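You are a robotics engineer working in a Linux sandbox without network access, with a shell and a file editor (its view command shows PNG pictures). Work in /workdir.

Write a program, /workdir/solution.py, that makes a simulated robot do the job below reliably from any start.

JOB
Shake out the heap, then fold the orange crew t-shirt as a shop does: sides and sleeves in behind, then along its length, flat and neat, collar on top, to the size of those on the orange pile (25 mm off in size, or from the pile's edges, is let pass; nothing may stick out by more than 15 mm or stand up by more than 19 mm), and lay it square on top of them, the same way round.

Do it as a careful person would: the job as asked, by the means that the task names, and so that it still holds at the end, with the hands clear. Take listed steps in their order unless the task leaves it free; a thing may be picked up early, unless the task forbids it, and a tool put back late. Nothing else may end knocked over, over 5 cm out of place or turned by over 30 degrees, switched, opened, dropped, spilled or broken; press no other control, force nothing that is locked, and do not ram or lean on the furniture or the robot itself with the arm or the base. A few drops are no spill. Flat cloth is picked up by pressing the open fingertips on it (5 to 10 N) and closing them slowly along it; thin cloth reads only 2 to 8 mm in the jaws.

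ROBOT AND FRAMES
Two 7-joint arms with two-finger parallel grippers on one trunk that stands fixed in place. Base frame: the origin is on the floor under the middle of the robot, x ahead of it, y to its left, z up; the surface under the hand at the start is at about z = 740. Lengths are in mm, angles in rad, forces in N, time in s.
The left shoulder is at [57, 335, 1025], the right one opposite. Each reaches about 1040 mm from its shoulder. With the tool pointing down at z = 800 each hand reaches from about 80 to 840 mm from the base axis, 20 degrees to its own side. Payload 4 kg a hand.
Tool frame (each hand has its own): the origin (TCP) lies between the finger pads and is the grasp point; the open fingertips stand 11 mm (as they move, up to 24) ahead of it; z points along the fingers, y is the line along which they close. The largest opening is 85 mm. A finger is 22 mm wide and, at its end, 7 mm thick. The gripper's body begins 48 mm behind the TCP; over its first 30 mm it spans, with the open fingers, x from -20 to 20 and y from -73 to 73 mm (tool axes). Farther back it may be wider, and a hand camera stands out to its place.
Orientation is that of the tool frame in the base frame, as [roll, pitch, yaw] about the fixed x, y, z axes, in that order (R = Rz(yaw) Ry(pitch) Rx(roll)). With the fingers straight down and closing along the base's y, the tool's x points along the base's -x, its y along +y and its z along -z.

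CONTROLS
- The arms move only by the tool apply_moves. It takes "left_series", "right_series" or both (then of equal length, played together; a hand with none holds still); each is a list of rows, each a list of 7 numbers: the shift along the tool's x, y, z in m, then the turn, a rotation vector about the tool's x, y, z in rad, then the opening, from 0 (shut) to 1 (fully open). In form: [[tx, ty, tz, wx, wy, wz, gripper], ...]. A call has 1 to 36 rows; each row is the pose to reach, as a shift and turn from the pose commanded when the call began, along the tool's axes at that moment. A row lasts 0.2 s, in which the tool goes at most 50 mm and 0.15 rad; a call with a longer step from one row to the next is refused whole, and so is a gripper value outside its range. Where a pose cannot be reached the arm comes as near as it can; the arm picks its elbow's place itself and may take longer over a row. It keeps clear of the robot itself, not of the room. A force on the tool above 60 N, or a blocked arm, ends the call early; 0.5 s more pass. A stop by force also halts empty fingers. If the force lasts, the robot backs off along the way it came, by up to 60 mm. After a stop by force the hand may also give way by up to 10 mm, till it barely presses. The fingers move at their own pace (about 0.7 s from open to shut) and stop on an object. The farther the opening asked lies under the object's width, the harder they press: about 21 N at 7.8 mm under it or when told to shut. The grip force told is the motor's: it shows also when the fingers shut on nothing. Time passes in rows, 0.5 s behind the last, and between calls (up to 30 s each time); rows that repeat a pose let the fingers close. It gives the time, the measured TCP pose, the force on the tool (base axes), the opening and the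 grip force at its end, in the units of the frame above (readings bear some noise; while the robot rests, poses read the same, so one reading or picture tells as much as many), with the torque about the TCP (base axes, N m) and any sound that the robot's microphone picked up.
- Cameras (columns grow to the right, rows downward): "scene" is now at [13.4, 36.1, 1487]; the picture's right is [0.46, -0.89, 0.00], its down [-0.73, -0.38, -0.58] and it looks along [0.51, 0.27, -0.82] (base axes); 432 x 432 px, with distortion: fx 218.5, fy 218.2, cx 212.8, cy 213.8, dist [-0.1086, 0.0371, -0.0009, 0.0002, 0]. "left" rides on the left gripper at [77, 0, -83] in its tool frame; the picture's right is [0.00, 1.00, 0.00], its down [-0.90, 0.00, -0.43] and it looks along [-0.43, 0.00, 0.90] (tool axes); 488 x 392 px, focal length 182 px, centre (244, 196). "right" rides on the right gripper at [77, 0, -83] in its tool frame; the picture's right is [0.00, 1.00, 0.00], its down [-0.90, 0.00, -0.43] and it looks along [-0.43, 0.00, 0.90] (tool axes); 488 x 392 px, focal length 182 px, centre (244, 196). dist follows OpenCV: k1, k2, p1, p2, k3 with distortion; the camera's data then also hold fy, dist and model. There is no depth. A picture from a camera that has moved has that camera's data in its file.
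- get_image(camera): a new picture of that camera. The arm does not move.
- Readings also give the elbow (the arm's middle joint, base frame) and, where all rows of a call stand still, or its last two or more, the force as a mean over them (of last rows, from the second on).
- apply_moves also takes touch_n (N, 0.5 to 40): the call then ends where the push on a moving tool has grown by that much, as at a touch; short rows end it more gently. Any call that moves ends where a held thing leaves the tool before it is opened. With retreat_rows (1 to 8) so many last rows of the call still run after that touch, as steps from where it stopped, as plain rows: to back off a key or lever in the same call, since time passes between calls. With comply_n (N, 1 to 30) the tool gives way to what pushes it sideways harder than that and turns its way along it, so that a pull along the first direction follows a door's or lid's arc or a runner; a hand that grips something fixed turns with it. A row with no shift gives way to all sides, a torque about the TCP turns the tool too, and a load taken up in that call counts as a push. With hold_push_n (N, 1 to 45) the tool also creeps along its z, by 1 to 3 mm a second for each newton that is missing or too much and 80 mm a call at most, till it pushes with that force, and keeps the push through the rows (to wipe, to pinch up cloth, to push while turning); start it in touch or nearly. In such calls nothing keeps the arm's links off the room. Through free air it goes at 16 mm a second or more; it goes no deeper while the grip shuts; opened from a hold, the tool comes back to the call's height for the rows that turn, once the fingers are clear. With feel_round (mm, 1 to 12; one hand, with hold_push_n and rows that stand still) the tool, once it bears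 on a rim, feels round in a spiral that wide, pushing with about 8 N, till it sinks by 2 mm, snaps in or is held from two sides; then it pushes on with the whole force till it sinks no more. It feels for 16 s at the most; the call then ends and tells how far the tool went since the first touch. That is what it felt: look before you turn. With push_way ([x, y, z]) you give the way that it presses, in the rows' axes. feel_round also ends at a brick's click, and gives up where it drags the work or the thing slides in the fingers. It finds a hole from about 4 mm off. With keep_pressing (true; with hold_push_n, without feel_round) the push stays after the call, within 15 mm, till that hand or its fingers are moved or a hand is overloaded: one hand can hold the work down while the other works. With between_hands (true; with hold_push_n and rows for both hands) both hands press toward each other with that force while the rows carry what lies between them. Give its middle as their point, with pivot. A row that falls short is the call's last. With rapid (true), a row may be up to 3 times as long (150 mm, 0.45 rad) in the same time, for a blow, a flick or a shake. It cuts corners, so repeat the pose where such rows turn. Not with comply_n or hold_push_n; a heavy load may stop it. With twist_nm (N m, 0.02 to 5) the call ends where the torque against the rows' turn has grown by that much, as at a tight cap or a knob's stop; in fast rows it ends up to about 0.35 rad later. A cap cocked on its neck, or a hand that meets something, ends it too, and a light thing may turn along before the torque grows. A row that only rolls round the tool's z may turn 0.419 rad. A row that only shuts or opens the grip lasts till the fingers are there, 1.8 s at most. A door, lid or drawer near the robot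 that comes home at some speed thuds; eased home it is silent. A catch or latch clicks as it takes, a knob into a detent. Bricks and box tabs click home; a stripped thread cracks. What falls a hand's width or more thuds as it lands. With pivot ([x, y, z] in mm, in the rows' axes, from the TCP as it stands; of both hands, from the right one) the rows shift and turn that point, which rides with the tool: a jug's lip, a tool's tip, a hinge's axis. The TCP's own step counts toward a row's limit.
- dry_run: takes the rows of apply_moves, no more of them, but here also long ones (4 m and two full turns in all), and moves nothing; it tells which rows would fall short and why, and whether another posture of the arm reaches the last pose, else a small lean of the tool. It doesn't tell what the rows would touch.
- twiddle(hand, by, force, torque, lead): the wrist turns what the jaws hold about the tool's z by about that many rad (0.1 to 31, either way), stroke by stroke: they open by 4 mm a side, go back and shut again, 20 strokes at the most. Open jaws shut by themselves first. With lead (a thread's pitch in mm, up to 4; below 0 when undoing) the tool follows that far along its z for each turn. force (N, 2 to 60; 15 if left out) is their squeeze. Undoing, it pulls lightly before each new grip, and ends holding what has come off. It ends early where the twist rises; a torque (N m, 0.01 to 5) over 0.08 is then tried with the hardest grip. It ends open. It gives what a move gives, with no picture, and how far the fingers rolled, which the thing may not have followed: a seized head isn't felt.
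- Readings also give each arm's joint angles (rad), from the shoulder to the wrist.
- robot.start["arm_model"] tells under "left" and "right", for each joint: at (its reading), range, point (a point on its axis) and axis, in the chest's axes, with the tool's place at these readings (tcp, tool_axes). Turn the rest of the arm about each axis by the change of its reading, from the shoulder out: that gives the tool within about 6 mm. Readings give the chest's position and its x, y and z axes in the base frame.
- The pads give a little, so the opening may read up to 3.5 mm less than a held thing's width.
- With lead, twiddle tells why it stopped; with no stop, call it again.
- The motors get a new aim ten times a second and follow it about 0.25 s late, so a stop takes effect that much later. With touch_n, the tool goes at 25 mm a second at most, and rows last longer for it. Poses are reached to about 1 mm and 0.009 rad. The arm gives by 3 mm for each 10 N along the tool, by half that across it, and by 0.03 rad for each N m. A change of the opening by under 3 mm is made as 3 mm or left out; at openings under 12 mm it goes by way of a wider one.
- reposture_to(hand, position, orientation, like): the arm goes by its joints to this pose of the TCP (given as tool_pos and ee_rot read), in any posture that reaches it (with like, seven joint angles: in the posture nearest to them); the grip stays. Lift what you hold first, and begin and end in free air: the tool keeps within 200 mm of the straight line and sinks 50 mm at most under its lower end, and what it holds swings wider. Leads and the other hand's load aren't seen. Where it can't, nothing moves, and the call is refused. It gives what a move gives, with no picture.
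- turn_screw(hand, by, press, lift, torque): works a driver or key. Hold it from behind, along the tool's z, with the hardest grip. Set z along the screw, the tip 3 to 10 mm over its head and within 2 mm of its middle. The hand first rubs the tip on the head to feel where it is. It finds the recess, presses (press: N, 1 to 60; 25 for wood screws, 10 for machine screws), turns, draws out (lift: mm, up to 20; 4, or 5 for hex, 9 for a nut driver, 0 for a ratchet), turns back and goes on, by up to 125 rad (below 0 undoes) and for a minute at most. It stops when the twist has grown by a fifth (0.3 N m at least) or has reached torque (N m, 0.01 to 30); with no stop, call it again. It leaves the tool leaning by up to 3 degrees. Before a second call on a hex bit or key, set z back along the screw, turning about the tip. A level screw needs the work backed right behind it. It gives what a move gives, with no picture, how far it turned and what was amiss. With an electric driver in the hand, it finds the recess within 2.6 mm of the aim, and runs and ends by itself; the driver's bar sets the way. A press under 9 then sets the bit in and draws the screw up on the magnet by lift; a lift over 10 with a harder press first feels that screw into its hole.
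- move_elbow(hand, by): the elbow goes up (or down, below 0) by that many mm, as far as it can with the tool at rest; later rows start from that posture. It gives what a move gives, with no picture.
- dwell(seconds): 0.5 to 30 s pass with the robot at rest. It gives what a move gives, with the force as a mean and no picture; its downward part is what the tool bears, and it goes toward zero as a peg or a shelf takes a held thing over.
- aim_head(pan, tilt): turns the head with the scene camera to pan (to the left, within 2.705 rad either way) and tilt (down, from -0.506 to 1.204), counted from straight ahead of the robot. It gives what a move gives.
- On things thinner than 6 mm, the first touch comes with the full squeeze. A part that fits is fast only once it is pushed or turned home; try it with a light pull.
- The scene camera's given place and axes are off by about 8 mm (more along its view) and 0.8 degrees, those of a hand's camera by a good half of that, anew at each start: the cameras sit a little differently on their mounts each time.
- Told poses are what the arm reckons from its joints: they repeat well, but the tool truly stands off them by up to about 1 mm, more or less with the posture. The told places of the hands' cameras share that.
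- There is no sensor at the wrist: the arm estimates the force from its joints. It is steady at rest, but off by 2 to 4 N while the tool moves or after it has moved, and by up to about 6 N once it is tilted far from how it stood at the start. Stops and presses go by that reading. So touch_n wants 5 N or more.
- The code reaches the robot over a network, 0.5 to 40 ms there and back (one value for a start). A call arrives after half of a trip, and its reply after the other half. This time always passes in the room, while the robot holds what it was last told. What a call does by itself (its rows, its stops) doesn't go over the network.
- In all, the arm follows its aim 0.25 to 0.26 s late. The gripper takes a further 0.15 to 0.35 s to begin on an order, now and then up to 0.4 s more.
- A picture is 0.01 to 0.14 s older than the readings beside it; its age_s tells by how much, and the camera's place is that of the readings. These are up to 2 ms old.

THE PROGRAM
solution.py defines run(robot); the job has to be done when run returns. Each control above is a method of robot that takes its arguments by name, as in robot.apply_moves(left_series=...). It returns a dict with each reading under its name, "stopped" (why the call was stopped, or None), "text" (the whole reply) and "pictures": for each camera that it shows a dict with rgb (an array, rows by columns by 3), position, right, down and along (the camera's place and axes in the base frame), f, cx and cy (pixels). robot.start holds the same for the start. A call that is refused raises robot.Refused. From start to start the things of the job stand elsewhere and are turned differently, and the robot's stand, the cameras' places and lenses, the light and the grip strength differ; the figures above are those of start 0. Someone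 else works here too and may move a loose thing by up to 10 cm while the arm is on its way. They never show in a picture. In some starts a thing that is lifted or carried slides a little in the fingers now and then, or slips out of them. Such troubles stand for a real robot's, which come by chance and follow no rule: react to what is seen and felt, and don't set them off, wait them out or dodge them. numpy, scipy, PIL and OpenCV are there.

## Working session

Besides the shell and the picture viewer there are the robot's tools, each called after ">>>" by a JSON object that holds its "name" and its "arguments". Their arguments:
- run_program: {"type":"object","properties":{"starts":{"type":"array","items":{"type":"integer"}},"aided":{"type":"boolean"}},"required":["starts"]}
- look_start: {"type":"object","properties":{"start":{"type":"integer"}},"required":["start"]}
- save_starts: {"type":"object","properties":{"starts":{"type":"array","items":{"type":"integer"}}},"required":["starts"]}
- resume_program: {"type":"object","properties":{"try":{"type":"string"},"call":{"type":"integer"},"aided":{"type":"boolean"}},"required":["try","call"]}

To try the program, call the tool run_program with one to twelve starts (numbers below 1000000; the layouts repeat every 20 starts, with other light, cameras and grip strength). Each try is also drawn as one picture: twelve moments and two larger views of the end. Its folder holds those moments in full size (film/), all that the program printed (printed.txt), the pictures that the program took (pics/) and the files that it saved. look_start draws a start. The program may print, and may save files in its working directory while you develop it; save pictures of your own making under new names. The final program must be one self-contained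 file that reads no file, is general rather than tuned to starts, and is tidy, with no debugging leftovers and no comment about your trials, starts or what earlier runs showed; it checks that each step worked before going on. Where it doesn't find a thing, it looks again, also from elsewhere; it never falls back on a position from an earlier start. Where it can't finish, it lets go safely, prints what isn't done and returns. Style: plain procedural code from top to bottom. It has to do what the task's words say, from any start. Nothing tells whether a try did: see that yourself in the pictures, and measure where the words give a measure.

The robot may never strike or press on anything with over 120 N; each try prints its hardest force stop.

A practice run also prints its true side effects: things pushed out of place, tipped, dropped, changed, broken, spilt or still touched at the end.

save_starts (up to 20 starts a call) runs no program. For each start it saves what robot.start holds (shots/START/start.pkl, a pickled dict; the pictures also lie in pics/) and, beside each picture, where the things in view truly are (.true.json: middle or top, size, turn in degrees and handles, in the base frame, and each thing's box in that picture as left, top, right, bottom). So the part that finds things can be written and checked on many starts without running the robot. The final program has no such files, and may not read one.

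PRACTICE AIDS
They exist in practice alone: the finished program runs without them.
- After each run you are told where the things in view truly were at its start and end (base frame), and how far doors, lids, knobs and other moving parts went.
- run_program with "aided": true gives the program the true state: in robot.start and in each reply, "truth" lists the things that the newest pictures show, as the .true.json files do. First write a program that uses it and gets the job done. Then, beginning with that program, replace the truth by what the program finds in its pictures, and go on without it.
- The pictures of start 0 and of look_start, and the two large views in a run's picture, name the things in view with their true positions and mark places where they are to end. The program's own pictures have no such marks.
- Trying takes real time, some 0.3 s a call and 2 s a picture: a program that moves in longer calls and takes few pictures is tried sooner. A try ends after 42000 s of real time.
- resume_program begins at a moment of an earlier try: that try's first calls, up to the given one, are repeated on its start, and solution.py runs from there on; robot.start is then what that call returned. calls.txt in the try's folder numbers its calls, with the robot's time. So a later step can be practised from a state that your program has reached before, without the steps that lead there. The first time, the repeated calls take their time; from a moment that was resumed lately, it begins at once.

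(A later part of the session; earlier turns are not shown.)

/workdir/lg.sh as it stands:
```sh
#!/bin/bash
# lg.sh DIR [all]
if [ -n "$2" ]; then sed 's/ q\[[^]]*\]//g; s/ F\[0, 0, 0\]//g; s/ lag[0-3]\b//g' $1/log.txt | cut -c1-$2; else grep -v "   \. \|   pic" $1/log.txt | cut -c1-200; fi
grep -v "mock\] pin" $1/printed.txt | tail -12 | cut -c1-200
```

```bash
cd /workdir; ./lg.sh local/m_0; ./lg.sh local/m_1; ls local/m_0 local/m_0/pics | head -80; cat sim/mock.py; nproc
```

```text
4.9 pile {origin=[595,-197] angle=-0.02 size=[389,295] top=779}
6.4 FIT {score=350 origin=[91,-130] angle=-0.81 ink=0.00 area=62 neck=0.81 sh=[0.20,0.13] sl=[0.00,0.00] side=[0.00,0.00] hem=[0.00,0.00]}
13.9 hang left 661
16.4 tip [553,75]
24.1 hang right 705
26.6 tip [536,275]
33.6 depth 412
40.6 FIT {score=1015 origin=[1008,100] angle=0.69 ink=0.00 area=196 neck=0.69 sh=[0.93,0.23] sl=[0.93,0.23] side=[0.03,0.00] hem=[0.00,0.00]}
47.3 SETBACK the fingers closed on nothing
53.1 FIT {score=620 origin=[241,-123] angle=-0.94 ink=0.00 area=101 neck=0.53 sh=[0.54,0.80] sl=[0.41,0.09] side=[0.00,0.00] hem=[0.00,0.00]}
60.6 hang left 769
62.9 tip [550,157]
70.6 hang right 765
72.9 tip [515,239]
79.9 depth 316
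86.7 FIT {score=471 origin=[829,744] angle=3.00 ink=0.00 area=162 neck=0.08 sh=[0.00,0.96] sl=[0.00,0.74] side=[0.00,0.11] hem=[0.00,0.00]}
97.3 hang left 697
99.8 tip [580,179]
107.2 depth 420
114.3 FIT {score=588 origin=[1067,98] angle=0.69 ink=0.00 area=178 neck=0.62 sh=[0.72,0.36] sl=[0.20,0.06] side=[0.46,0.00] hem=[0.00,0.00]}
122.1 hang left 753
124.4 tip [626,147]
134.7 depth 400
141.7 FIT {score=581 origin=[111,-308] angle=-1.08 ink=0.00 area=95 neck=0.23 sh=[0.88,0.00] sl=[0.62,0.00] side=[0.34,0.00] hem=[0.00,0.00]}
150.4 hang left 657
152.9 tip [529,155]
160.6 hang right 541
163.5 tip [505,286]
170.5 depth 348
177.5 FIT {score=529 origin=[936,730] angle=2.79 ink=0.00 area=110 neck=0.61 sh=[0.00,0.29] sl=[0.00,0.67] side=[0.00,0.08] hem=[0.00,0.00]}
185.0 hang left 625
187.7 tip [600,69]
195.6 hang right 689
198.1 tip [554,287]
205.1 depth 316
211.9 FIT {score=646 origin=[1085,569] angle=2.03 ink=0.00 area=134 neck=0.59 sh=[0.69,0.76] sl=[0.21,0.09] side=[0.00,0.31] hem=[0.00,0.00]}
220.8 hang left 800
223.1 tip [488,242]
233.3 depth 264
out of time
END t=239 active=225 real=380 maxF=31 {'arms': (-49, 146.6), 'mast': (20, 43.6), 'table': (44, 45.6), 'wall': (185, 112.4), 'self': (123, 8.2)}
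4.9 pile {origin=[673,-251] angle=0.23 size=[391,295] top=779}
6.4 FIT {score=431 origin=[731,708] angle=2.41 ink=0.00 area=66 neck=0.32 sh=[0.93,0.00] sl=[0.33,0.00] side=[0.01,0.00] hem=[0.00,0.00]}
13.7 hang left 400
16.6 tip [638,258]
24.2 hang right 657
26.7 tip [457,273]
33.5 depth 460
40.8 FIT {score=528 origin=[861,760] angle=-3.10 ink=0.00 area=177 neck=0.16 sh=[0.00,0.96] sl=[0.00,0.67] side=[0.00,0.10] hem=[0.00,0.00]}
52.4 hang left 709
54.9 tip [517,183]
65.1 depth 352
72.4 FIT {score=609 origin=[1109,198] angle=1.25 ink=0.00 area=155 neck=0.81 sh=[0.10,0.46] sl=[0.02,0.45] side=[0.04,0.00] hem=[0.00,0.00]}
80.7 hang left 793
83.0 tip [437,366]
93.2 depth 280
99.9 FIT {score=740 origin=[1007,118] angle=0.90 ink=0.00 area=161 neck=0.62 sh=[0.74,0.54] sl=[0.40,0.15] side=[0.26,0.00] hem=[0.00,0.00]}
107.3 hang left 629
110.0 tip [606,120]
120.1 depth 420
127.1 FIT {score=490 origin=[868,-38] angle=0.38 ink=0.00 area=175 neck=0.65 sh=[0.85,0.47] sl=[0.26,0.00] side=[0.01,0.00] hem=[0.00,0.00]}
134.6 hang left 665
137.1 tip [549,113]
144.5 depth 360
151.7 FIT {score=445 origin=[555,-504] angle=0.59 ink=0.00 area=95 neck=0.50 sh=[0.00,0.43] sl=[0.00,0.57] side=[0.00,0.00] hem=[0.00,0.00]}
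159.4 hang left 497
162.3 tip [389,56]
169.2 SETBACK a hand could not get to its place
176.2 FIT {score=584 origin=[373,-229] angle=-0.64 ink=0.00 area=86 neck=0.49 sh=[0.62,0.00] sl=[0.63,0.00] side=[0.00,0.00] hem=[0.00,0.00]}
183.7 hang left 545
186.6 tip [554,101]
193.5 SETBACK a hand could not get to its place
200.6 FIT {score=527 origin=[590,-230] angle=0.36 ink=0.00 area=76 neck=0.13 sh=[0.00,0.80] sl=[0.00,0.71] side=[0.00,0.00] hem=[0.00,0.00]}
208.0 hang left 445
211.1 tip [573,135]
218.0 SETBACK a hand could not get to its place
225.1 FIT {score=452 origin=[946,13] angle=1.23 ink=0.00 area=92 neck=0.27 sh=[0.00,0.88] sl=[0.00,0.32] side=[0.00,0.30] hem=[0.00,0.00]}
232.5 hang left 605
235.2 tip [531,150]
242.1 SETBACK a hand could not get to its place
  [mock] SHORT left 49 0.22 [ 470.  640. 1080.] [-3.05 -0.75 -1.64  1.14 -0.78  1.68  0.65]
  [mock] SHORT left 49 0.22 [ 470.  640. 1080.] [-3.05 -0.75 -1.64  1.14 -0.78  1.68  0.65]
  [mock] SHORT left 26 0.14 [ 502.  611. 1212.] [-3.05 -0.63 -1.66  0.83 -0.69  1.83  0.56]
  [mock] SHORT left 28 0.15 [ 502.  611. 1212.] [-3.05 -0.62 -1.66  0.82 -0.69  1.83  0.56]
  [mock] SHORT left 49 0.22 [ 470.  640. 1080.] [-3.05 -0.74 -1.65  1.14 -0.77  1.67  0.65]
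  [mock] SHORT left 49 0.22 [ 470.  640. 1080.] [-3.05 -0.74 -1.65  1.14 -0.77  1.67  0.65]
  [mock] SHORT left 49 0.22 [ 470.  640. 1080.] [-3.05 -0.74 -1.65  1.14 -0.77  1.67  0.65]
  [mock] SHORT left 49 0.22 [ 470.  640. 1080.] [-3.05 -0.74 -1.65  1.14 -0.77  1.67  0.65]
  [mock] SHORT left 26 0.14 [ 502.  611. 1212.] [-3.05 -0.63 -1.66  0.83 -0.7   1.83  0.56]
  [mock] SHORT left 28 0.15 [ 502.  611. 1212.] [-3.05 -0.63 -1.66  0.82 -0.7   1.84  0.56]
out of time
END t=248 active=235 real=414 maxF=31 {'arms': (-16, 167.2), 'mast': (-16, 155.6), 'table': (27, 38.0), 'wall': (143, 38.8), 'self': (134, 227.8)}
local/m_0:
end.npy
film.png
frames.pkl
log.txt
pics
printed.txt
tape.json

local/m_0/pics:
000_left.json
000_left.npy
000_left.png
000_right.json
000_right.npy
000_right.png
000_scene.json
000_scene.npy
000_scene.png
004_right.json
004_right.npy
004_right.png
006_left.json
006_left.npy
006_left.png
007_right.json
007_right.npy
007_right.png
012_scene.json
012_scene.npy
012_scene.png
014_right.json
014_right.npy
014_right.png
019_scene.json
019_scene.npy
019_scene.png
021_left.json
021_left.npy
021_left.png
026_scene.json
026_scene.npy
026_scene.png
030_left.json
030_left.npy
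030_left.png
031_right.json
031_right.npy
031_right.png
039_left.json
039_left.npy
039_left.png
040_right.json
040_right.npy
040_right.png
045_scene.json
045_scene.npy
045_scene.png
047_right.json
047_right.npy
047_right.png
052_scene.json
052_scene.npy
052_scene.png
054_left.json
054_left.npy
054_left.png
059_scene.json
059_scene.npy
059_scene.png
063_left.json
063_left.npy
063_left.png
064_right.json
064_right.npy
064_right.png
071_scene.json
071_scene.npy
071_scene.png
073_right.json
import numpy as np, cv2, pickle, sys, os, time, json, copy
sys.path[:0]=['/workdir/sim','/workdir/tools']
from scipy.spatial.transform import Rotation as Rot
from PIL import Image
import cloth, kin, vz
from cloth import K, v4, BOX, BT, fingers, tipz
H=('left','right'); DT=0.025
class Refused(Exception): pass
def tube(a,b,r,n=8):
    d=(b-a)/np.linalg.norm(b-a); u=np.cross(d,[.3,.5,.81]); u/=np.linalg.norm(u); w=np.cross(d,u); t=np.arange(n)*2*np.pi/n
    ring=np.cos(t)[:,None]*u+np.sin(t)[:,None]*w; m=7
    P=np.vstack([a-d*r+ring*r*.4]+[a+(b-a)*k/(m-3)+ring*r for k in range(m-2)]+[b+d*r+ring*r*.4])
    return P,np.array([[[j*n+i,j*n+(i+1)%n,j*n+n+i],[j*n+(i+1)%n,j*n+n+(i+1)%n,j*n+n+i]] for j in range(m-1) for i in range(n)]).reshape(-1,3)
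def texture(g):
    T=np.ones((2,800,1000),np.float32); t=np.zeros((800,1000),np.uint8); cv2.putText(t,'GUTTER CREW',(408,int(800-g['neck'][1]+g.get('pr',215))),0,.85,255,4); T[0]-=t/255*.65
    for s,d in enumerate((g['fd'],g['bd'])):
        t=np.zeros((800,1000),np.uint8); cv2.ellipse(t,(500,int(800-g['neck'][1])),(int(g['neck'][0])+10,int(d)+10),0,0,180,255,22); T[s]-=t/255*.15; T[s,778:781]*=.7
    return T
class Robot:
    Refused=Refused
    def __init__(s,seed,out,aided=False,par=None,state=None):
        s.rng=r=np.random.default_rng(seed); s.out=out; os.makedirs(out+'/pics',exist_ok=True); s.aided=aided; s.n=0; s.t=0.; s.active=0.; s.frames=[]; s.minc={}; s.maxF=0
        st=pickle.load(open(f'/workdir/shots/{seed%20}/start.pkl','rb')); s.c=c=cloth.Cloth(par={**cloth.PAR,**(par or {})}); s.tex=texture(c.geo); s.slip=(par or {}).get('slip',0)
        s.head=list(st['head pan, tilt']); s.sc={k:v for k,v in st['pictures']['scene'].items() if k!='rgb'}; s.a={}
        for h in H:
            q=np.array(st[h+'_joint angles']); p,R,_,_=kin.fk(h,q); pc=st['pictures'][h]; p0=np.array(st[h+'_tool_pos']); R0=Rot.from_euler('xyz',st[h+'_ee_rot']).as_matrix()
            s.a[h]=dict(q=q,p=p,R=R,cp=p.copy(),cR=R.copy(),f=[(p.copy(),R.copy())]*2,w=85.,g=85.,pin=None,F=np.zeros(3),sq=0.,stall=False,
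                        mount=(R0.T@(pc['position']-p0),R0.T@np.stack([pc['right'],pc['down'],pc['along']],1)))
        s.err={k:(r.normal(0,e/1.7,3),Rot.from_rotvec(r.normal(0,np.radians(e/10)/1.7,3)).as_matrix()) for k,e in(('scene',8),('left',4.5),('right',4.5))}
        s.gain=r.uniform(.7,1.1)*r.uniform(.93,1.07,3)
        piles=[(588,-189,-91),(668,-250,-77),(656,-302,-75),(614,-313,-90),(578,-208,-86),(616,-203,-93),(514,-189,-105),(574,-299,-86),(650,-230,-82),(619,-314,-88),(545,-185,-103),(640,-280,-90),(746,-200,-100),(677,-324,-83),(570,-188,-100),(530,-201,-91),(555,-248,-102),(576,-252,-78),(549,-217,-83),(630,-250,-88)]
        x,y,a=piles[seed%20]; a=np.radians(a+90); s.pile=(np.array([x,y]),a); c.box[8:12]=[x/1000,y/1000,np.cos(a),np.sin(a)]
        s.quiet=0; s.sync(True)
        if isinstance(state,np.ndarray): c.x[:c.nc]=state; s.quiet=99
        elif state is not None: state(c,r)
        else: s.heap(seed)
        s.start=s.reply(None,['scene','left','right']); s.start['arm_model']=st['arm_model']
    def heap(s,seed):
        c=s.c; f=f'/workdir/sim/heaps/{c.nc}_{seed%40}.npy'; r=np.random.default_rng(seed%40)
        if not os.path.exists(f):
            c.flat(np.array([600,330]),r.uniform(0,6.3),z=1450); i=r.integers(c.nc); c.x[:c.nc,:2]+=[.46,.25]-c.x[i,:2]; c.w[i]=0; c.par[5]=4; c.step(600); c.par[5]=c.P['damp']
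            for k in range(140): c.v[i]=[.15*np.cos(k/9),.15*np.sin(k/9),-.19,0]; c.step(10)
            c.w[i]=c.w0[i]; c.step(600); c.x[:c.nc,:2]+=[.46,.25]-c.x[:c.nc,:2].mean(0); c.step(100); os.makedirs('/workdir/sim/heaps',exist_ok=True); np.save(f,c.x[:c.nc])
        c.x[:c.nc]=np.load(f); c.v[:]=0; s.quiet=99
    def sync(s,jump=False):
        c=s.c; cap=[]
        for k,h in enumerate(H):
            a=s.a[h]; sl=slice(c.nc+32*k,c.nc+32*k+32); X=(fingers(a['w'])@a['R'].T+a['p'])/1000
            if a.get('ghost',-9)>s.t-DT*1.5:
                L=(c.x[:c.nc,:3]*1000-a['p'])@a['R']
                if a['w']<30 or((np.abs(L[:,0])<22)&(np.abs(np.abs(L[:,1])-a['w']/2-8)<20)&(L[:,2]<tipz(a['w'])-6)&(L[:,2]>-60)).any(): a['ghost']=s.t+.05
                c.x[sl,:3]=X+(2 if a['ghost']>s.t else 0); c.v[sl]=0
            elif jump: c.x[sl,:3]=X; c.v[sl]=0
            else: c.v[sl,:3]=(X-c.x[sl,:3])/DT
            if a['pin'] is not None and not jump: i,L=a['pin']; c.v[i,:3]=((L@a['R'].T+a['p'])/1000-c.x[i,:3])/DT
            for p,q,r in kin.caps(h,a['q'])[:5]: cap+=[[*(p/1000),r/1000],[*((q-p)/1000),0]]
        c.cap=np.array(cap); c.ncap=len(cap)//2
    def support(s,P):
        c=s.c; z=740.; d=P[:2]-s.pile[0]; a=s.pile[1]
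        if abs(d@[np.cos(a),np.sin(a)])<186 and abs(d@[-np.sin(a),np.cos(a)])<143: z=779.
        if P[0]<245 or P[1]>790: return 0.
        if P[2]>z+45: return z
        X=c.x[c.tr][:,:,:3]*1000-P; cr=X[:,:,0]*np.roll(X[:,:,1],1,1)-X[:,:,1]*np.roll(X[:,:,0],1,1); zz=X[:,:,2].mean(1)
        n=int((((cr>0).all(1)|(cr<0).all(1))&(zz<6)&(zz>z-P[2]-5)).sum()); th=c.par[1]*1000
        return z+(th*(.5+n*.8) if n else 0)
    def tick(s,aims):
        c=s.c; s.t+=DT
        for k,h in enumerate(H):
            a=s.a[h]; p,R=aims[h]
            for j in range(2):
                fp,fR=a['f'][j]; p=fp+(p-fp)*.19; R=fR@Rot.from_rotvec(Rot.from_matrix(fR.T@R).as_rotvec()*.19).as_matrix(); a['f']=[(p,R) if i==j else a['f'][i] for i in range(2)]
            if a['g']>a['w']+.5:
                a['w']=min(a['g'],a['w']+121*DT); a['stall']=False
                if a['pin'] is not None: c.w[a['pin'][0]]=c.w0[0]; a['pin']=None; a['ghost']=s.t+.2
            elif a['g']<a['w']-.1 and not a['stall']:
                if a['sq']<2.5 or a['w']>40: a['w']=max(a['g'],a['w']-(121 if a['w']>25 else 60)*DT)
                if a['w']<=40 and(a['sq']>=2.5 or a['w']<3): a['stall']=True; s.pin(h)
            if a['pin'] is not None and s.slip and s.rng.random()<s.slip*DT: c.w[a['pin'][0]]=c.w0[0]; a['pin']=None; a['ghost']=s.t+.2; a['w']=14.; a['g0']=a['g']; a['g']=14.; a['ts']=s.t; print('  [mock] slip',h)
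            if 'ts' in a and s.t>a['ts']+1: a.pop('ts'); a['g']=min(a['g'],a['g0']); a['stall']=False
            a['F']=np.zeros(3)
            if p[2]<850:
                t=tipz(a['w']); tips=np.array([[x,sy*(a['w']/2+y),t] for sy in(-1,1) for x,y in((-11,0),(11,0),(-11,7),(11,7))])@R.T+p
                pen=max(s.support(T)-T[2] for T in(tips[np.argmin(tips[:4,2])],tips[4+np.argmin(tips[4:,2])]))
                if pen>0: p=p+[0,0,pen]; a['F'][2]=pen*3.3; s.maxF=max(s.maxF,pen*3.3)
            if np.abs(p-a['p']).max()>.02 or np.abs(R-a['R']).max()>1e-4:
                q=kin.ik(h,a['q'],p,R,4); d=q-a['q']; a['q']=a['q']+d*min(1,2.5*DT/(np.abs(d).max()+1e-9)); a['p'],a['R'],_,_=kin.fk(h,a['q'])
        X=c.x[:c.nc,:3]*1000; near=min(np.linalg.norm(X-s.a[h]['p'],axis=1).min() for h in H)<90
        if near or s.quiet<12:
            s.sync(); c.out[:]=0; c.step(10); s.active+=DT; s.quiet=s.quiet+1 if np.quantile(np.abs(c.v[:c.nc]).max(1),.98)<.008 and not near else 0
            for k,h in enumerate(H): y=s.a[h]['R'][:,1]; s.a[h]['sq']=min(-c.out[2*k,:3]@y,c.out[2*k+1,:3]@y)/50/2.5e-7
        else: s.sync(True)
        if round(s.t/DT)%8==0:
            for k,v in kin.clearance(s.a['left']['q'],s.a['right']['q']).items():
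                if v<s.minc.get(k,(1e9,))[0]: s.minc[k]=(round(v),round(s.t,1))
        if round(s.t/DT)%20==0: s.frames.append((s.t,(c.x[:c.nc,:3]*1000).astype(np.float32),{h:(s.a[h]['q'].copy(),s.a[h]['w']) for h in H}))
    def pin(s,h):
        c=s.c; a=s.a[h]; L=(c.x[:c.nc,:3]*1000-a['p'])@a['R']; t=tipz(a['w']); e=c.ed[:c.ne]; ids=[]
        for u in np.linspace(0,1,7):
            Q=L[e[:,0]]*(1-u)+L[e[:,1]]*u; ok=(np.abs(Q[:,0])<11)&(np.abs(Q[:,1])<a['w']/2+3)&(Q[:,2]<t-1)&(Q[:,2]>t-38); ids+=list(e[ok,int(u>.5)])
        i=np.array([k for k in np.unique(ids) if c.w[k]>0],int)
        if len(i): a['pin']=(i,L[i]); c.w[i]=0
        print('  [mock] pin',h,'w %.1f'%a['w'],c.uv[i].round().astype(int).tolist()[:14] if len(i)<15 else (len(i),c.uv[i].min(0).round(),c.uv[i].max(0).round()))
    def aims(s): return {h:(s.a[h]['cp'],s.a[h]['cR']) for h in H}
    def wait(s,T):
        for _ in range(int(round(T/DT))): s.tick(s.aims())
    def apply_moves(s,left_series=None,right_series=None,rapid=False,touch_n=None,hold_push_n=None,push_way=None,keep_pressing=False):
        ser={h:np.array(x,float) for h,x in zip(H,(left_series,right_series)) if x is not None}; n=len(next(iter(ser.values()))); k=3 if rapid else 1; stop=None; rows={}
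        for h,x in ser.items():
            R=Rot.from_rotvec(np.vstack([np.zeros(3),x[:,3:6]])); d=np.diff(np.vstack([np.zeros(3),x[:,:3]]),axis=0); dr=(R[:-1].inv()*R[1:]).as_rotvec(); an=np.linalg.norm(dr,axis=1)
            roll=(np.abs(dr[:,:2]).max(1)<1e-3)&(an<.419)&(np.linalg.norm(d,axis=1)<1e-4)
            if len(x)!=n or not 1<=n<=36 or np.linalg.norm(d,axis=1).max()>.05*k+1e-6 or ((an>.15*k+1e-6)&~roll).any() or x[:,6].min()<0 or x[:,6].max()>1 or(rapid and hold_push_n): raise Refused(f'bad rows {h} {len(x)} {np.linalg.norm(d,axis=1).max()} {an.max()}')
            a=s.a[h]; rows[h]=[(a['cp']+a['cR']@r[:3]*1000,a['cR']@Rot.from_rotvec(r[3:6]).as_matrix(),r[6]*85) for r in x]
        off={h:np.zeros(3) for h in ser}; F0={h:s.a[h]['F'][2] for h in ser}; way={h:s.a[h]['cR']@np.array(push_way if push_way is not None else[0,0,1.]) for h in ser}
        for i in range(n):
            fr={h:(s.a[h]['cp']-off[h],s.a[h]['cR']) for h in ser}; dist=max(np.linalg.norm(rows[h][i][0]-fr[h][0]) for h in ser); ang=max(np.abs(rows[h][i][1]-fr[h][1]).max() for h in ser)
            grip=any(abs(rows[h][i][2]-s.a[h]['g'])>1 for h in ser)and dist<.1 and ang<1e-3; m=int(max(.2,dist/25 if touch_n else 0)/DT+.5); j=0
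            for h in ser:
                if 'ts' not in s.a[h]: s.a[h]['g']=rows[h][i][2]
            while j<m or(grip and j<72 and(j<14 or any(abs(s.a[h]['w']-s.a[h]['g'])>.6 and not s.a[h]['stall'] for h in ser))):
                j+=1; t=min(1,j/m)
                for h in ser:
                    a=s.a[h]
                    if hold_push_n:
                        e=hold_push_n-a['F'][2]; v=max(16,2*e) if a['F'][2]==0 else 2*e
                        if a['g']<a['w']-.6 and not a['stall']: v=min(v,0)*3
                        off[h]=off[h]+way[h]*v*DT
                    a['cp']=fr[h][0]+(rows[h][i][0]-fr[h][0])*t+off[h]; a['cR']=fr[h][1]@Rot.from_rotvec(Rot.from_matrix(fr[h][1].T@rows[h][i][1]).as_rotvec()*t).as_matrix()
                s.tick(s.aims())
                if any(s.a[h]['F'][2]-F0[h]>(touch_n or 60) for h in ser): stop='touch' if touch_n else 'force'; break
            if stop:
                for h in ser: s.a[h]['cp']=s.a[h]['p']-[0,0,2.]
                break
        s.wait(.5)
        for h in ser:
            a=s.a[h]; e=np.linalg.norm(a['cp']-a['p']); er=Rot.from_matrix(a['cR'].T@a['R']).magnitude()
            if (e>6 and a['F'][2]==0) or er>.05: print('  [mock] SHORT',h,round(e),round(er,2),a['cp'].round(),a['q'].round(2)); a['cp'],a['cR']=a['p'].copy(),a['R'].copy()
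        return s.reply(stop)
    def dwell(s,seconds): s.wait(seconds); return s.reply(None)
    def aim_head(s,pan,tilt): d=max(abs(pan-s.head[0]),abs(tilt-s.head[1])); s.head=[pan,tilt]; s.wait(.6+d*1.5); return s.reply(None)
    def get_image(s,camera): return s.reply(None,[camera])
    def camera(s,cam):
        if cam=='scene':
            p,t=s.head; f=np.array([np.cos(p),np.sin(p),0]); r=np.array([np.sin(p),-np.cos(p),0]); al=f*np.cos(t)-np.array([0,0,np.sin(t)]); dn=np.cross(al,r)
            return {**s.sc,'position':np.array([-56.5,0,1555.7])+al*101.4-dn*24.7,'right':r,'down':dn,'along':al}
        a=s.a[cam]; A=a['R']@a['mount'][1]; return dict(position=a['p']+a['R']@a['mount'][0],right=A[:,0],down=A[:,1],along=A[:,2],f=181.7,cx=244.,cy=196.)
    def render(s,p,W,Hh,X=None,arms=None):
        c=s.c; X=c.x[:c.nc,:3]*1000 if X is None else X; arms=arms or{h:(s.a[h]['q'],s.a[h]['w']) for h in H}
        u,v=np.meshgrid(np.arange(W),np.arange(Hh)); x=(u-p['cx'])/p['f']; y=(v-p['cy'])/p.get('fy',p['f'])
        if p.get('dist') is not None: q=cv2.undistortPoints(np.stack([x,y],-1).reshape(-1,1,2),np.eye(3),np.array(p['dist'])).reshape(Hh,W,2); x,y=q[...,0],q[...,1]
        D=p['along']+x[...,None]*p['right']+y[...,None]*p['down']; o=p['position']; t=(740-o[2])/np.minimum(D[...,2],-1e-6); P=o+D*t[...,None]
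        tab=(t>0)&(P[...,0]>245)&(P[...,0]<1040)&(P[...,1]<790); zb=np.where(tab,t+1,1e9).ravel(); img=np.where(tab[...,None],[135,140,142],np.where((P[...,0]>1040)[...,None],[175,172,172],[105,98,95])).astype(np.float32).reshape(-1,3)
        ob=np.zeros((W*Hh,4)); ib=np.full(W*Hh,-1,np.int32); parts=[]
        def draw(V,T,at,id0):
            z=(V-o)@p['along']; uv=vz.project(p,V); bad=(z<12)|(np.linalg.norm(V-o,axis=1)>z*(2.2 if 'dist' in p else 9)); K.raster(v4(np.c_[np.nan_to_num(uv),np.where(bad,-1,z)]),at,np.ascontiguousarray(T,np.int32),len(T),W,Hh,zb,ob,ib,id0)
        N=np.cross(X[c.tr[:,1]]-X[c.tr[:,0]],X[c.tr[:,2]]-X[c.tr[:,0]]); N/=np.linalg.norm(N,axis=1)[:,None]+1e-9; sg=np.sign(((o-X[c.tr[:,0]])*N).sum(1)); lit=(N*sg[:,None])@np.array([-.3,.2,.93])
        draw(X,c.tr,v4(np.concatenate([c.uv[c.tr][:,:,:2],np.repeat((.72+.28*lit)[:,None,None],3,1),np.repeat(((c.side+0.)+(sg<0)*2)[:,None,None],3,1)],2).reshape(-1,4)),0)
        a=s.pile[1]; f=np.array([np.cos(a),np.sin(a)]); r=np.array([f[1],-f[0]]); g=c.geo; L=g['neck'][1]
        for z in (745,755,765,772,779):
            U=np.array([[0,L-186],[-143,L-372],[143,L-372],[143,L-25],[85,L],[0,L-15],[-85,L],[-143,L-25]],float); T=np.array([[0,i,i%7+1] for i in range(1,8)]); sh=0 if z>760 else 16
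            draw(np.c_[s.pile[0]+U[:,:1]*r+(U[:,1:]-L+186+sh)*f,np.full(8,z)],T,v4(np.c_[U[T.ravel()],np.full(21,1 if z==779 else .6)]),0)
        for h in H:
            q,w=arms[h]; tp,R,_,_=kin.fk(h,q); cp=kin.caps(h,q); F=fingers(w)
            for k in range(4): draw(F[8*k:8*k+8]@R.T+tp,BT,np.zeros((36,4)),100000)
            for sy in(-1,1): draw((BOX*[26,sy*22,45]+[-13,sy*(w/4+22),-95])@R.T+tp,BT,np.zeros((36,4)),100000)
            draw((BOX*[52,76,95]+[-26,-38,-150])@R.T+tp,BT,np.zeros((36,4)),100000)
            for k,(a_,b_,r_) in enumerate(cp[:5]):
                if k==3 or(k in(2,4) and np.linalg.norm(cp[4][0]-o)<70): continue
                V,T=tube(a_,b_,r_); draw(V,T,np.zeros((len(T)*3,4)),200000)
        m=(ib>=0)&(ib<100000); q=ob[m]; sd=np.round(q[:,3]).astype(int); tx=np.where(sd<2,s.tex[sd%2,np.clip(800-q[:,1],0,799).astype(int),np.clip(q[:,0]+500,0,999).astype(int)],.75)
        img[m]=(q[:,2]*tx)[:,None]*[195,108,55]; img[(ib>=100000)]=28; img[ib>=200000]=170
        return np.clip(cv2.GaussianBlur(img.reshape(Hh,W,3),(0,0),.6)*s.gain+s.rng.normal(0,2,(Hh,W,3)),0,255).astype(np.uint8)
    def reply(s,stop,cams=()):
        s.n+=1; r={'stopped':stop,'text':'','clock':round(s.t,1),'pictures':{},'head pan, tilt':list(s.head)}
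        for h in H:
            a=s.a[h]; r.update({h+'_tool_pos':a['p'].round(1).tolist(),h+'_ee_rot':Rot.from_matrix(a['R']).as_euler('xyz').round(3).tolist(),h+'_wrist_force':a['F'].round(1).tolist(),h+'_gripper_width':round(a['w'] if a['pin'] is not None or not a['stall'] else 0.,1),h+'_grasp_force':21. if a['stall'] else 0.,h+'_joint angles':a['q'].round(3).tolist(),h+'_elbow':kin.fk(h,a['q'])[2][3].round(1).tolist()})
        for cam in cams:
            p=s.camera(cam); dp,dR=s.err[cam]; A=np.stack([p['right'],p['down'],p['along']],1); B=A@dR; tr={**p,'position':p['position']+A@dp,'right':B[:,0],'down':B[:,1],'along':B[:,2]}
            p['rgb']=s.render(tr,*((432,432) if cam=='scene' else(488,392))); r['pictures'][cam]=p; f=f'{s.out}/pics/{s.n-1:03d}_{cam}'
            Image.fromarray(p['rgb']).save(f+'.png',compress_level=1); json.dump({k:np.asarray(v).tolist() for k,v in p.items() if k!='rgb'},open(f+'.json','w')); np.save(f+'.npy',(s.c.x[:s.c.nc,:3]*1000).astype(np.float32))
        if s.aided:
            X=s.c.x[:s.c.nc,:3]*1000; k=X[s.c.keys].round().tolist(); r['truth']=[dict(name='orange crew t-shirt',centre=X.mean(0).round().tolist(),top_z=round(X[:,2].max()),own_corners=k[:4],neck=k[4]),dict(name='folded crew t-shirt',centre=[*s.pile[0],769],yaw=np.degrees(s.pile[1])-90,size=[286,372,20])]
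        return r
    def film(s,t0=0,t1=1e9,n=24,name='film',cols=6):
        fr=[f for f in s.frames if t0<=f[0]<=t1]; fr=[fr[i] for i in np.linspace(0,len(fr)-1,n).round().astype(int)]; ims=[]
        o=np.array([1750,700,1750.]); al=np.array([480,150,1080])-o; al/=np.linalg.norm(al); r=np.cross(al,[0,0,1]); r/=np.linalg.norm(r)
        for t,X,arms in fr:
            im=s.render(dict(position=o,right=r,down=np.cross(al,r),along=al,f=300,cx=140,cy=140),280,280,X,arms); cv2.putText(im,'%.1f'%t,(2,12),0,.45,(255,255,0)); ims.append(im)
        Image.fromarray(np.vstack([np.hstack(ims[i:i+cols]) for i in range(0,n,cols)])).save(f'{s.out}/{name}.png')
def go(prog,seed,aided=False,tag='m',par=None,state=None,entry='run'):
    import shutil, traceback, contextlib
    out=f'/workdir/local/{tag}_{seed}'; shutil.rmtree(out,ignore_errors=True); r=Robot(seed,out,aided,par,state); os.chdir(out); g={'__name__':'sol'}; t=time.time()
    with open('printed.txt','w',buffering=1) as f, contextlib.redirect_stdout(f):
        try: exec(compile(open(prog).read(),prog,'exec'),g); g[entry](r)
        except Exception: traceback.print_exc(file=f)
        r.wait(.5); print('END t=%.0f active=%.0f real=%.0f maxF=%.0f'%(r.t,r.active,time.time()-t,r.maxF),r.minc)
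    r.film(); pickle.dump(r.frames,open('frames.pkl','wb')); np.save('end.npy',r.c.x[:r.c.nc]); return r
if __name__=='__main__':
    a=sys.argv; kw=dict(x.split('=') for x in a[3:]); par={k:float(kw.pop(k)) for k in list(kw) if k in cloth.PAR or k=='slip'}
    for sd in a[2].split(','): go(os.path.abspath(a[1]) if a[1][0]=='/' else '/workdir/'+a[1],int(sd),par=par,**kw)
2
```

View /workdir/local/m_0/film.png

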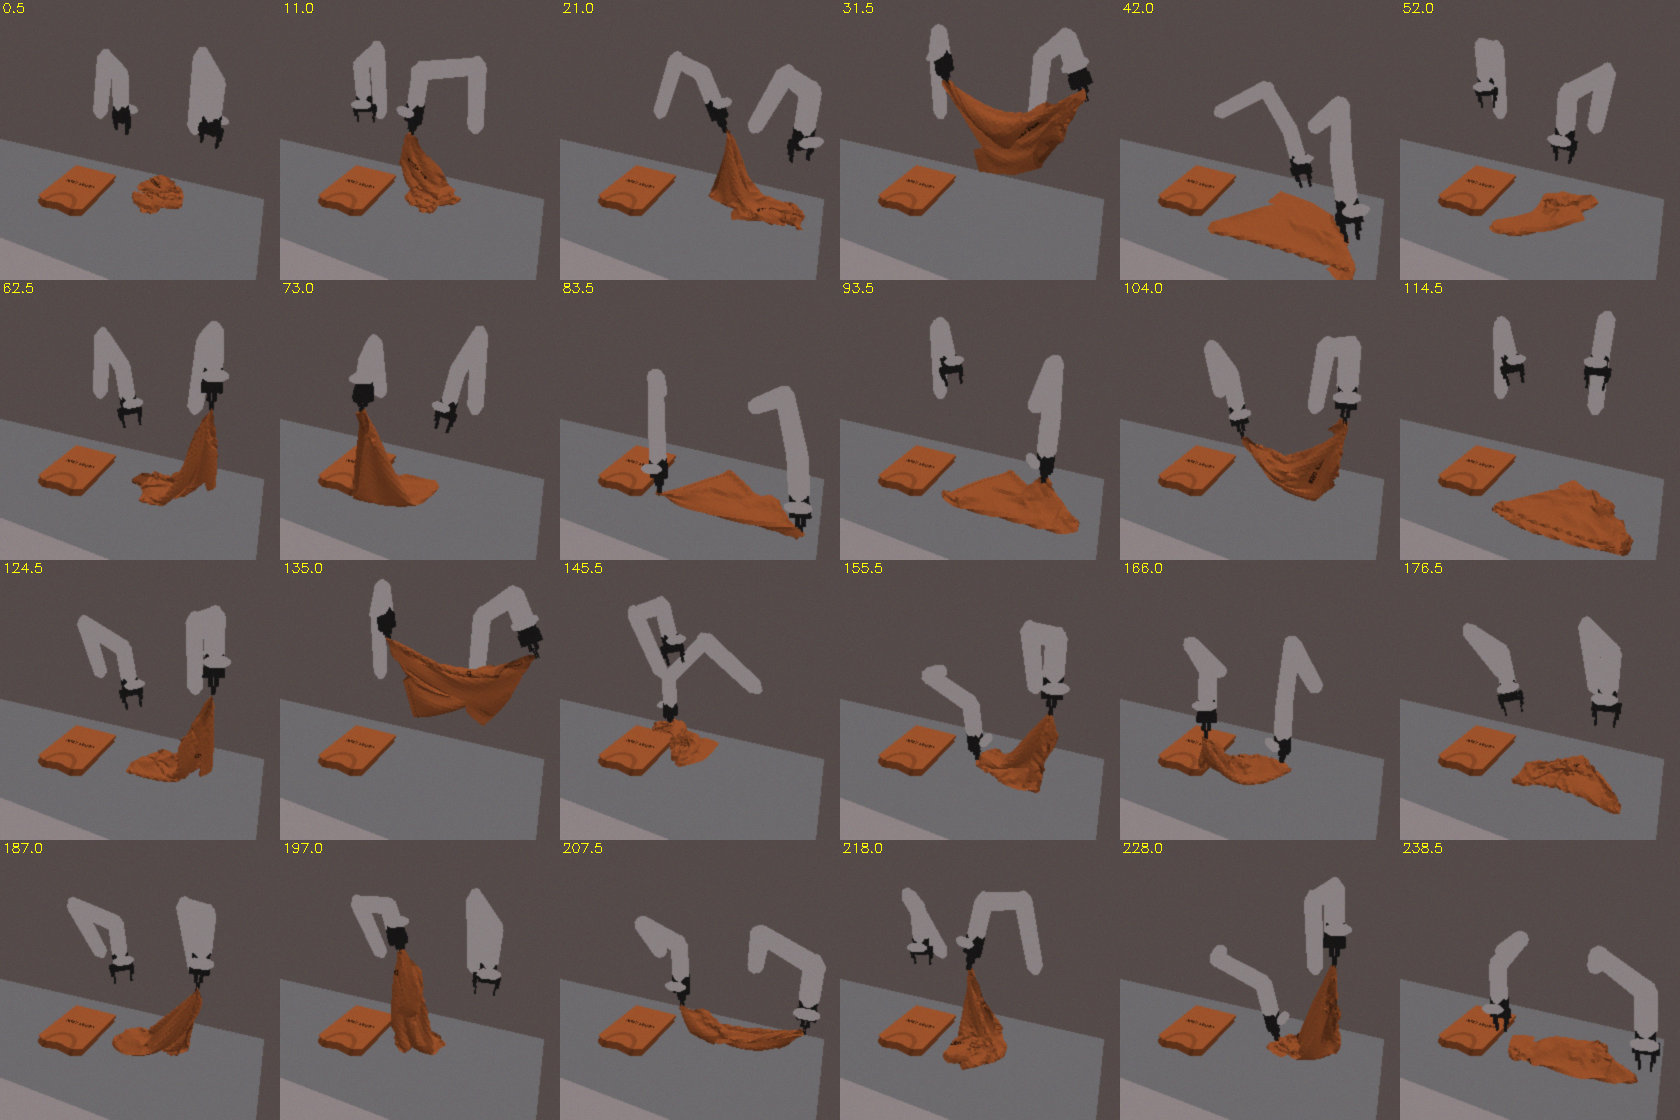

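```bash
cd /workdir; grep "mock\] pin" local/m_0/printed.txt | cut -c1-170; echo; grep "mock\] pin" local/m_1/printed.txt | cut -c1-170; ./lg.sh local/m_0 170 | head -60
```

```text
  [mock] pin left w 2.0 [[-120, 655, 0], [-142, 646, 0], [-165, 637, 0], [-168, 603, 1], [-144, 603, 1], [-156, 624, 1], [-132, 624, 1], [-180, 582, -1], [-156, 582, -1],
  [mock] pin right w 2.1 [[255, 0, 0], [255, 24, 0], [231, 0, 1], [240, 21, 1], [231, 0, -1], [240, 21, -1]]
  [mock] pin left w 2.1 [[-346, 515, 0], [-365, 500, 0], [-352, 478, 1], [-312, 478, 1], [-324, 499, 1], [-352, 478, -1]]
  [mock] pin left w 2.1 [[-252, 540, -1], [-228, 540, -1]]
  [mock] pin right w 2.1 []
  [mock] pin right w 2.9 []
  [mock] pin left w 2.0 [[29, 652, -1], [0, 650, -1]]
  [mock] pin right w 2.1 [[61, 0, 1], [85, 0, 1]]
  [mock] pin left w 2.1 [[29, 652, -1], [0, 650, -1], [0, 561, -1], [24, 561, -1], [12, 582, -1], [36, 582, -1], [-24, 603, -1], [0, 603, -1], [24, 603, -1], [48, 603, -1
  [mock] pin left w 2.0 []
  [mock] pin left w 2.1 [[-352, 478, 1], [-338, 457, 1], [-312, 478, 1], [-288, 478, 1], [-324, 499, 1], [-300, 499, 1], [-276, 499, 1], [-288, 520, 1], [-264, 520, 1]]
  [mock] pin right w 2.1 [[255, 49, 0], [231, 0, 1], [216, 21, 1]]
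  [mock] pin left w 2.0 [[29, 652, -1]]
  [mock] pin right w 2.1 []
  [mock] pin right w 2.9 [[-85, 0, 1], [-61, 0, 1], [-36, 0, 1]]
  [mock] pin left w 2.0 [[-96, 104, 1], [-108, 125, 1], [-84, 125, 1], [-120, 145, 1], [-96, 145, 1]]
  [mock] pin right w 2.1 [[72, 478, -1], [96, 478, -1]]
  [mock] pin left w 2.1 [[-36, 42, 1], [-48, 62, 1]]
  [mock] pin left w 2.0 [[24, 21, -1], [48, 21, -1], [12, 42, -1], [36, 42, -1], [24, 62, -1]]
  [mock] pin right w 2.1 [[53, 612, 1], [38, 598, 1], [19, 590, 1], [36, 582, 1], [60, 582, 1]]
  [mock] pin left w 2.1 [[-12, 0, -1], [12, 0, -1], [-48, 21, -1], [-24, 21, -1], [0, 21, -1], [24, 21, -1], [-36, 42, -1]]
  [mock] pin left w 2.0 [[-255, 49, 0], [-255, 24, 0], [-255, 0, 0], [-231, 0, -1], [-240, 21, -1], [-228, 42, -1]]
  [mock] pin right w 2.1 []
  [mock] pin right w 2.9 [[180, 540, 1], [204, 540, 1], [168, 561, 1], [192, 561, 1], [216, 561, 1], [240, 561, 1], [204, 582, 1]]

  [mock] pin left w 3.5 (15, array([-96., 333.,  -1.]), array([-24., 436.,   1.]))
  [mock] pin right w 2.1 [[85, 0, -1], [109, 0, -1], [134, 0, -1]]
  [mock] pin left w 2.1 [[188, 629, 0], [156, 624, 1], [-144, 603, -1], [-120, 603, -1], [-132, 624, -1], [-108, 624, -1]]
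  [mock] pin left w 2.0 []
  [mock] pin left w 2.1 [[-228, 499, 1], [-204, 499, 1], [-216, 520, 1]]
  [mock] pin right w 2.1 []
  [mock] pin right w 2.9 [[255, 49, 0], [255, 73, 0], [255, 98, 0], [228, 42, 1], [240, 62, 1]]
  [mock] pin left w 2.0 [[-312, 478, 1], [-300, 499, 1]]
  [mock] pin right w 2.1 []
  [mock] pin right w 2.9 [[255, 73, 0], [255, 98, 0], [255, 122, 0], [192, 21, 1], [204, 42, 1], [228, 42, 1], [192, 62, 1], [216, 62, 1], [240, 62, 1], [204, 83, 1], [22
  [mock] pin left w 2.0 [[365, 500, 0], [346, 515, 0], [325, 435, -1], [338, 457, -1], [352, 478, -1], [312, 478, -1]]
  [mock] pin right w 2.1 []
  [mock] pin right w 2.9 [[-338, 457, -1], [-325, 435, -1]]
  [mock] pin left w 2.0 [[85, 0, 1], [72, 21, 1], [96, 21, 1]]
  [mock] pin right w 2.1 [[-204, 540, -1], [-180, 540, -1], [-240, 561, -1], [-216, 561, -1], [-192, 561, -1], [-228, 582, -1], [-204, 582, -1]]
  [mock] pin left w 2.0 [[276, 404, 0], [298, 392, 0], [311, 414, 1], [311, 414, -1], [325, 435, -1]]
  [mock] pin right w 2.1 [[-249, 590, 0], [-268, 575, 0], [-288, 560, 0], [-307, 545, 0], [-252, 540, 1], [-228, 540, 1], [-264, 561, 1], [-240, 561, 1], [-216, 561, 1], 
  [mock] pin left w 2.0 [[12, 0, -1], [36, 0, -1], [134, 0, -1], [158, 0, -1], [182, 0, -1], [24, 21, -1], [48, 21, -1], [144, 21, -1], [168, 21, -1], [36, 42, -1]]
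  [mock] pin right w 2.1 [[19, 590, 1], [0, 587, 1], [-12, 499, 1], [12, 499, 1], [0, 520, 1], [24, 520, 1], [-36, 540, 1], [-12, 540, 1], [12, 540, 1], [0, 561, 1], [24,
  [mock] pin left w 2.0 [[120, 229, -1], [144, 229, -1], [168, 229, -1], [192, 229, -1], [108, 249, -1], [132, 249, -1], [156, 249, -1], [180, 249, -1], [120, 270, -1]]
  [mock] pin right w 2.1 [[-228, 499, 1], [-204, 499, 1], [-180, 499, 1], [-216, 520, 1], [-192, 520, 1], [-204, 540, 1], [-180, 540, 1], [-192, 561, 1]]
  [mock] pin left w 2.0 [[-48, 21, 1], [-60, 42, 1], [-36, 42, 1], [-12, 42, 1], [-48, 62, 1], [-24, 62, 1], [0, 62, 1], [-36, 83, 1]]
  [mock] pin right w 2.1 [[0, 478, -1], [24, 478, -1], [-12, 499, -1], [12, 499, -1], [36, 499, -1], [-24, 520, -1], [0, 520, -1], [24, 520, -1], [-12, 540, -1], [12, 540
2.9   . begin<run 12 | l [358,381,1294] w85.0 | r [444,-229,1163] w85.0 
4.9   . find_pile<begin 2 | r [444,-230,1163] w85.0 
4.9   pic right
4.9 pile {origin=[595,-197] angle=-0.02 size=[389,295] top=779}
6.4   . look<shake_out 5 | l [357,380,1295] w85.0 | r [360,-51,1223] w85.0 
6.4   pic left {centre=[458,251,768] top_z=836 own_corners=[[569,220,741],[472,358,751],[406,234,744],[473,395,786]] neck=[343,281,792]}
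6.4   pic right
6.4 FIT {score=350 origin=[91,-130] angle=-0.81 ink=0.00 area=62 neck=0.81 sh=[0.20,0.13] sl=[0.00,0.00] side=[0.00,0.00] hem=[0.00,0.00]}
8.3   . press_and_shut<pinch 7 | l [311,193,765] w56.0 
9.9   . press_and_shut<pinch 4 | l [311,193,788] w2.0 
12.2   . take_lowest_point<open_from_point 9 | l [520,90,1540] w2.0 lag5 | r [400,-260,1080] w85.0 
13.9   . shake<take_lowest_point 6 | l [520,90,1545] w2.0 
13.9   pic scene {centre=[552,78,1219] top_z=1569 own_corners=[[496,99,966],[553,18,870],[527,86,1361],[513,153,1078]] neck=[500,109,1463]}
13.9 hang left 661
16.4   . take_lowest_point<open_from_point 10 | l [550,518,1141] w2.0 | r [436,91,1023] w85.0 
16.4   pic right
16.4 tip [553,75]
18.1   . press_and_shut<pinch 6 | r [553,75,765] w46.0 
19.6   . press_and_shut<pinch 4 | r [553,75,788] w2.1 
22.4   . take_lowest_point<open_from_point 9 | l [470,640,1080] w85.0 | r [430,260,1540] w2.1 lag5 
24.1   . shake<take_lowest_point 6 | r [430,260,1545] w2.1 
24.1   pic scene {centre=[449,272,1146] top_z=1571 own_corners=[[533,254,1119],[442,278,1536],[426,334,803],[342,280,1051]] neck=[482,208,894]}
24.1 hang right 705
26.6   . take_lowest_point<open_from_point 10 | l [380,237,1023] w85.0 | r [779,10,1186] w2.1 
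26.6   pic left {centre=[695,91,846] top_z=1202 own_corners=[[774,95,749],[792,16,1166],[520,287,746],[604,17,761]] neck=[520,116,741]}
26.6 tip [536,275]
28.1   . press_and_shut<pinch 5 | l [536,275,765] w46.0 
29.6   . press_and_shut<pinch 4 | l [536,275,788] w2.1 
31.9   . raise_between<open_from_point 9 | l [500,622,1435] w2.1 lag5 | r [500,-23,1435] w2.1 lag5 
33.6   . shake<raise_between 6 | l [500,623,1440] w2.1 | r [500,-23,1440] w2.1 
33.6   pic scene {centre=[517,299,1267] top_z=1464 own_corners=[[528,270,1101],[510,-9,1422],[508,636,1421],[531,160,988]] neck=[534,499,1164]}
33.6 depth 412
37.3   . lay_down<open_from_point 16 | l [811,692,780] w2.1 | r [812,48,781] w2.1 
38.7   . let_go<lay_down 4 | l [832,692,887] w40.0 | r [832,48,887] w40.0 
40.6   . look<shake_out 7 | l [358,381,1294] w85.0 | r [361,-51,1222] w85.0 
40.6   pic left {centre=[694,381,747] top_z=780 own_corners=[[502,339,741],[842,32,754],[904,694,741],[403,243,741]] neck=[570,602,741]}
40.6   pic right
40.6 FIT {score=1015 origin=[1008,100] angle=0.69 ink=0.00 area=196 neck=0.69 sh=[0.93,0.23] sl=[0.93,0.23] side=[0.03,0.00] hem=[0.00,0.00]}
42.9   . press_and_shut<pinch 9 | l [774,691,769] F[0, 0, 7] w46.0 lag4 | r [448,421,767] F[0, 0, 6] w46.0 lag4 
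44.4   . press_and_shut<pinch 4 | l [773,691,790] w2.1 | r [447,420,788] w0.0 
45.7   . press_and_shut<pinch 4 | r [463,418,766] F[0, 0, 7] w59.5 lag4 
47.3   . press_and_shut<pinch 4 | r [461,416,788] w0.0 
47.3 SETBACK the fingers closed on nothing
50.2   . free_hands<run 12 | l [618,280,873] w2.1 lag4 | r [400,-260,1080] w0.0 
51.6   . let_go<free_hands 4 | l [620,280,977] w40.0 | r [400,-260,1187] w40.0 
53.1   . look<shake_out 5 | l [358,380,1294] w85.0 | r [360,-51,1223] w85.0 
53.1   pic left {centre=[603,267,756] top_z=823 own_corners=[[496,342,741],[837,36,755],[633,267,780],[396,247,741]] neck=[423,386,753]}
53.1   pic right
53.1 FIT {score=620 origin=[241,-123] angle=-0.94 ink=0.00 area=101 neck=0.53 sh=[0.54,0.80] sl=[0.41,0.09] side=[0.00,0.00] hem=[0.00,0.00]}
55.0   . press_and_shut<pinch 7 | l [402,389,765] w56.0 
56.6   . press_and_shut<pinch 4 | l [402,389,788] w2.0 
58.9   . take_lowest_point<open_from_point 9 | l [520,90,1540] w2.0 lag5 | r [400,-260,1080] w85.0 
60.6   . shake<take_lowest_point 6 | l [520,90,1545] w2.0 
60.6   pic scene {centre=[556,68,1163] top_z=1557 own_corners=[[545,130,869],[503,43,872],[593,156,1214],[539,-18,1174]] neck=[532,83,1557]}
60.6 hang left 769
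62.9   . take_lowest_point<open_from_point 9 | l [550,518,1249] w2.0 | r [436,91,1023] w85.0 
62.9   pic right
62.9 tip [550,157]
64.6   . press_and_shut<pinch 6 | r [550,153,766] w46.0 
66.1   . press_and_shut<pinch 4 | r [550,153,790] w2.1 
```

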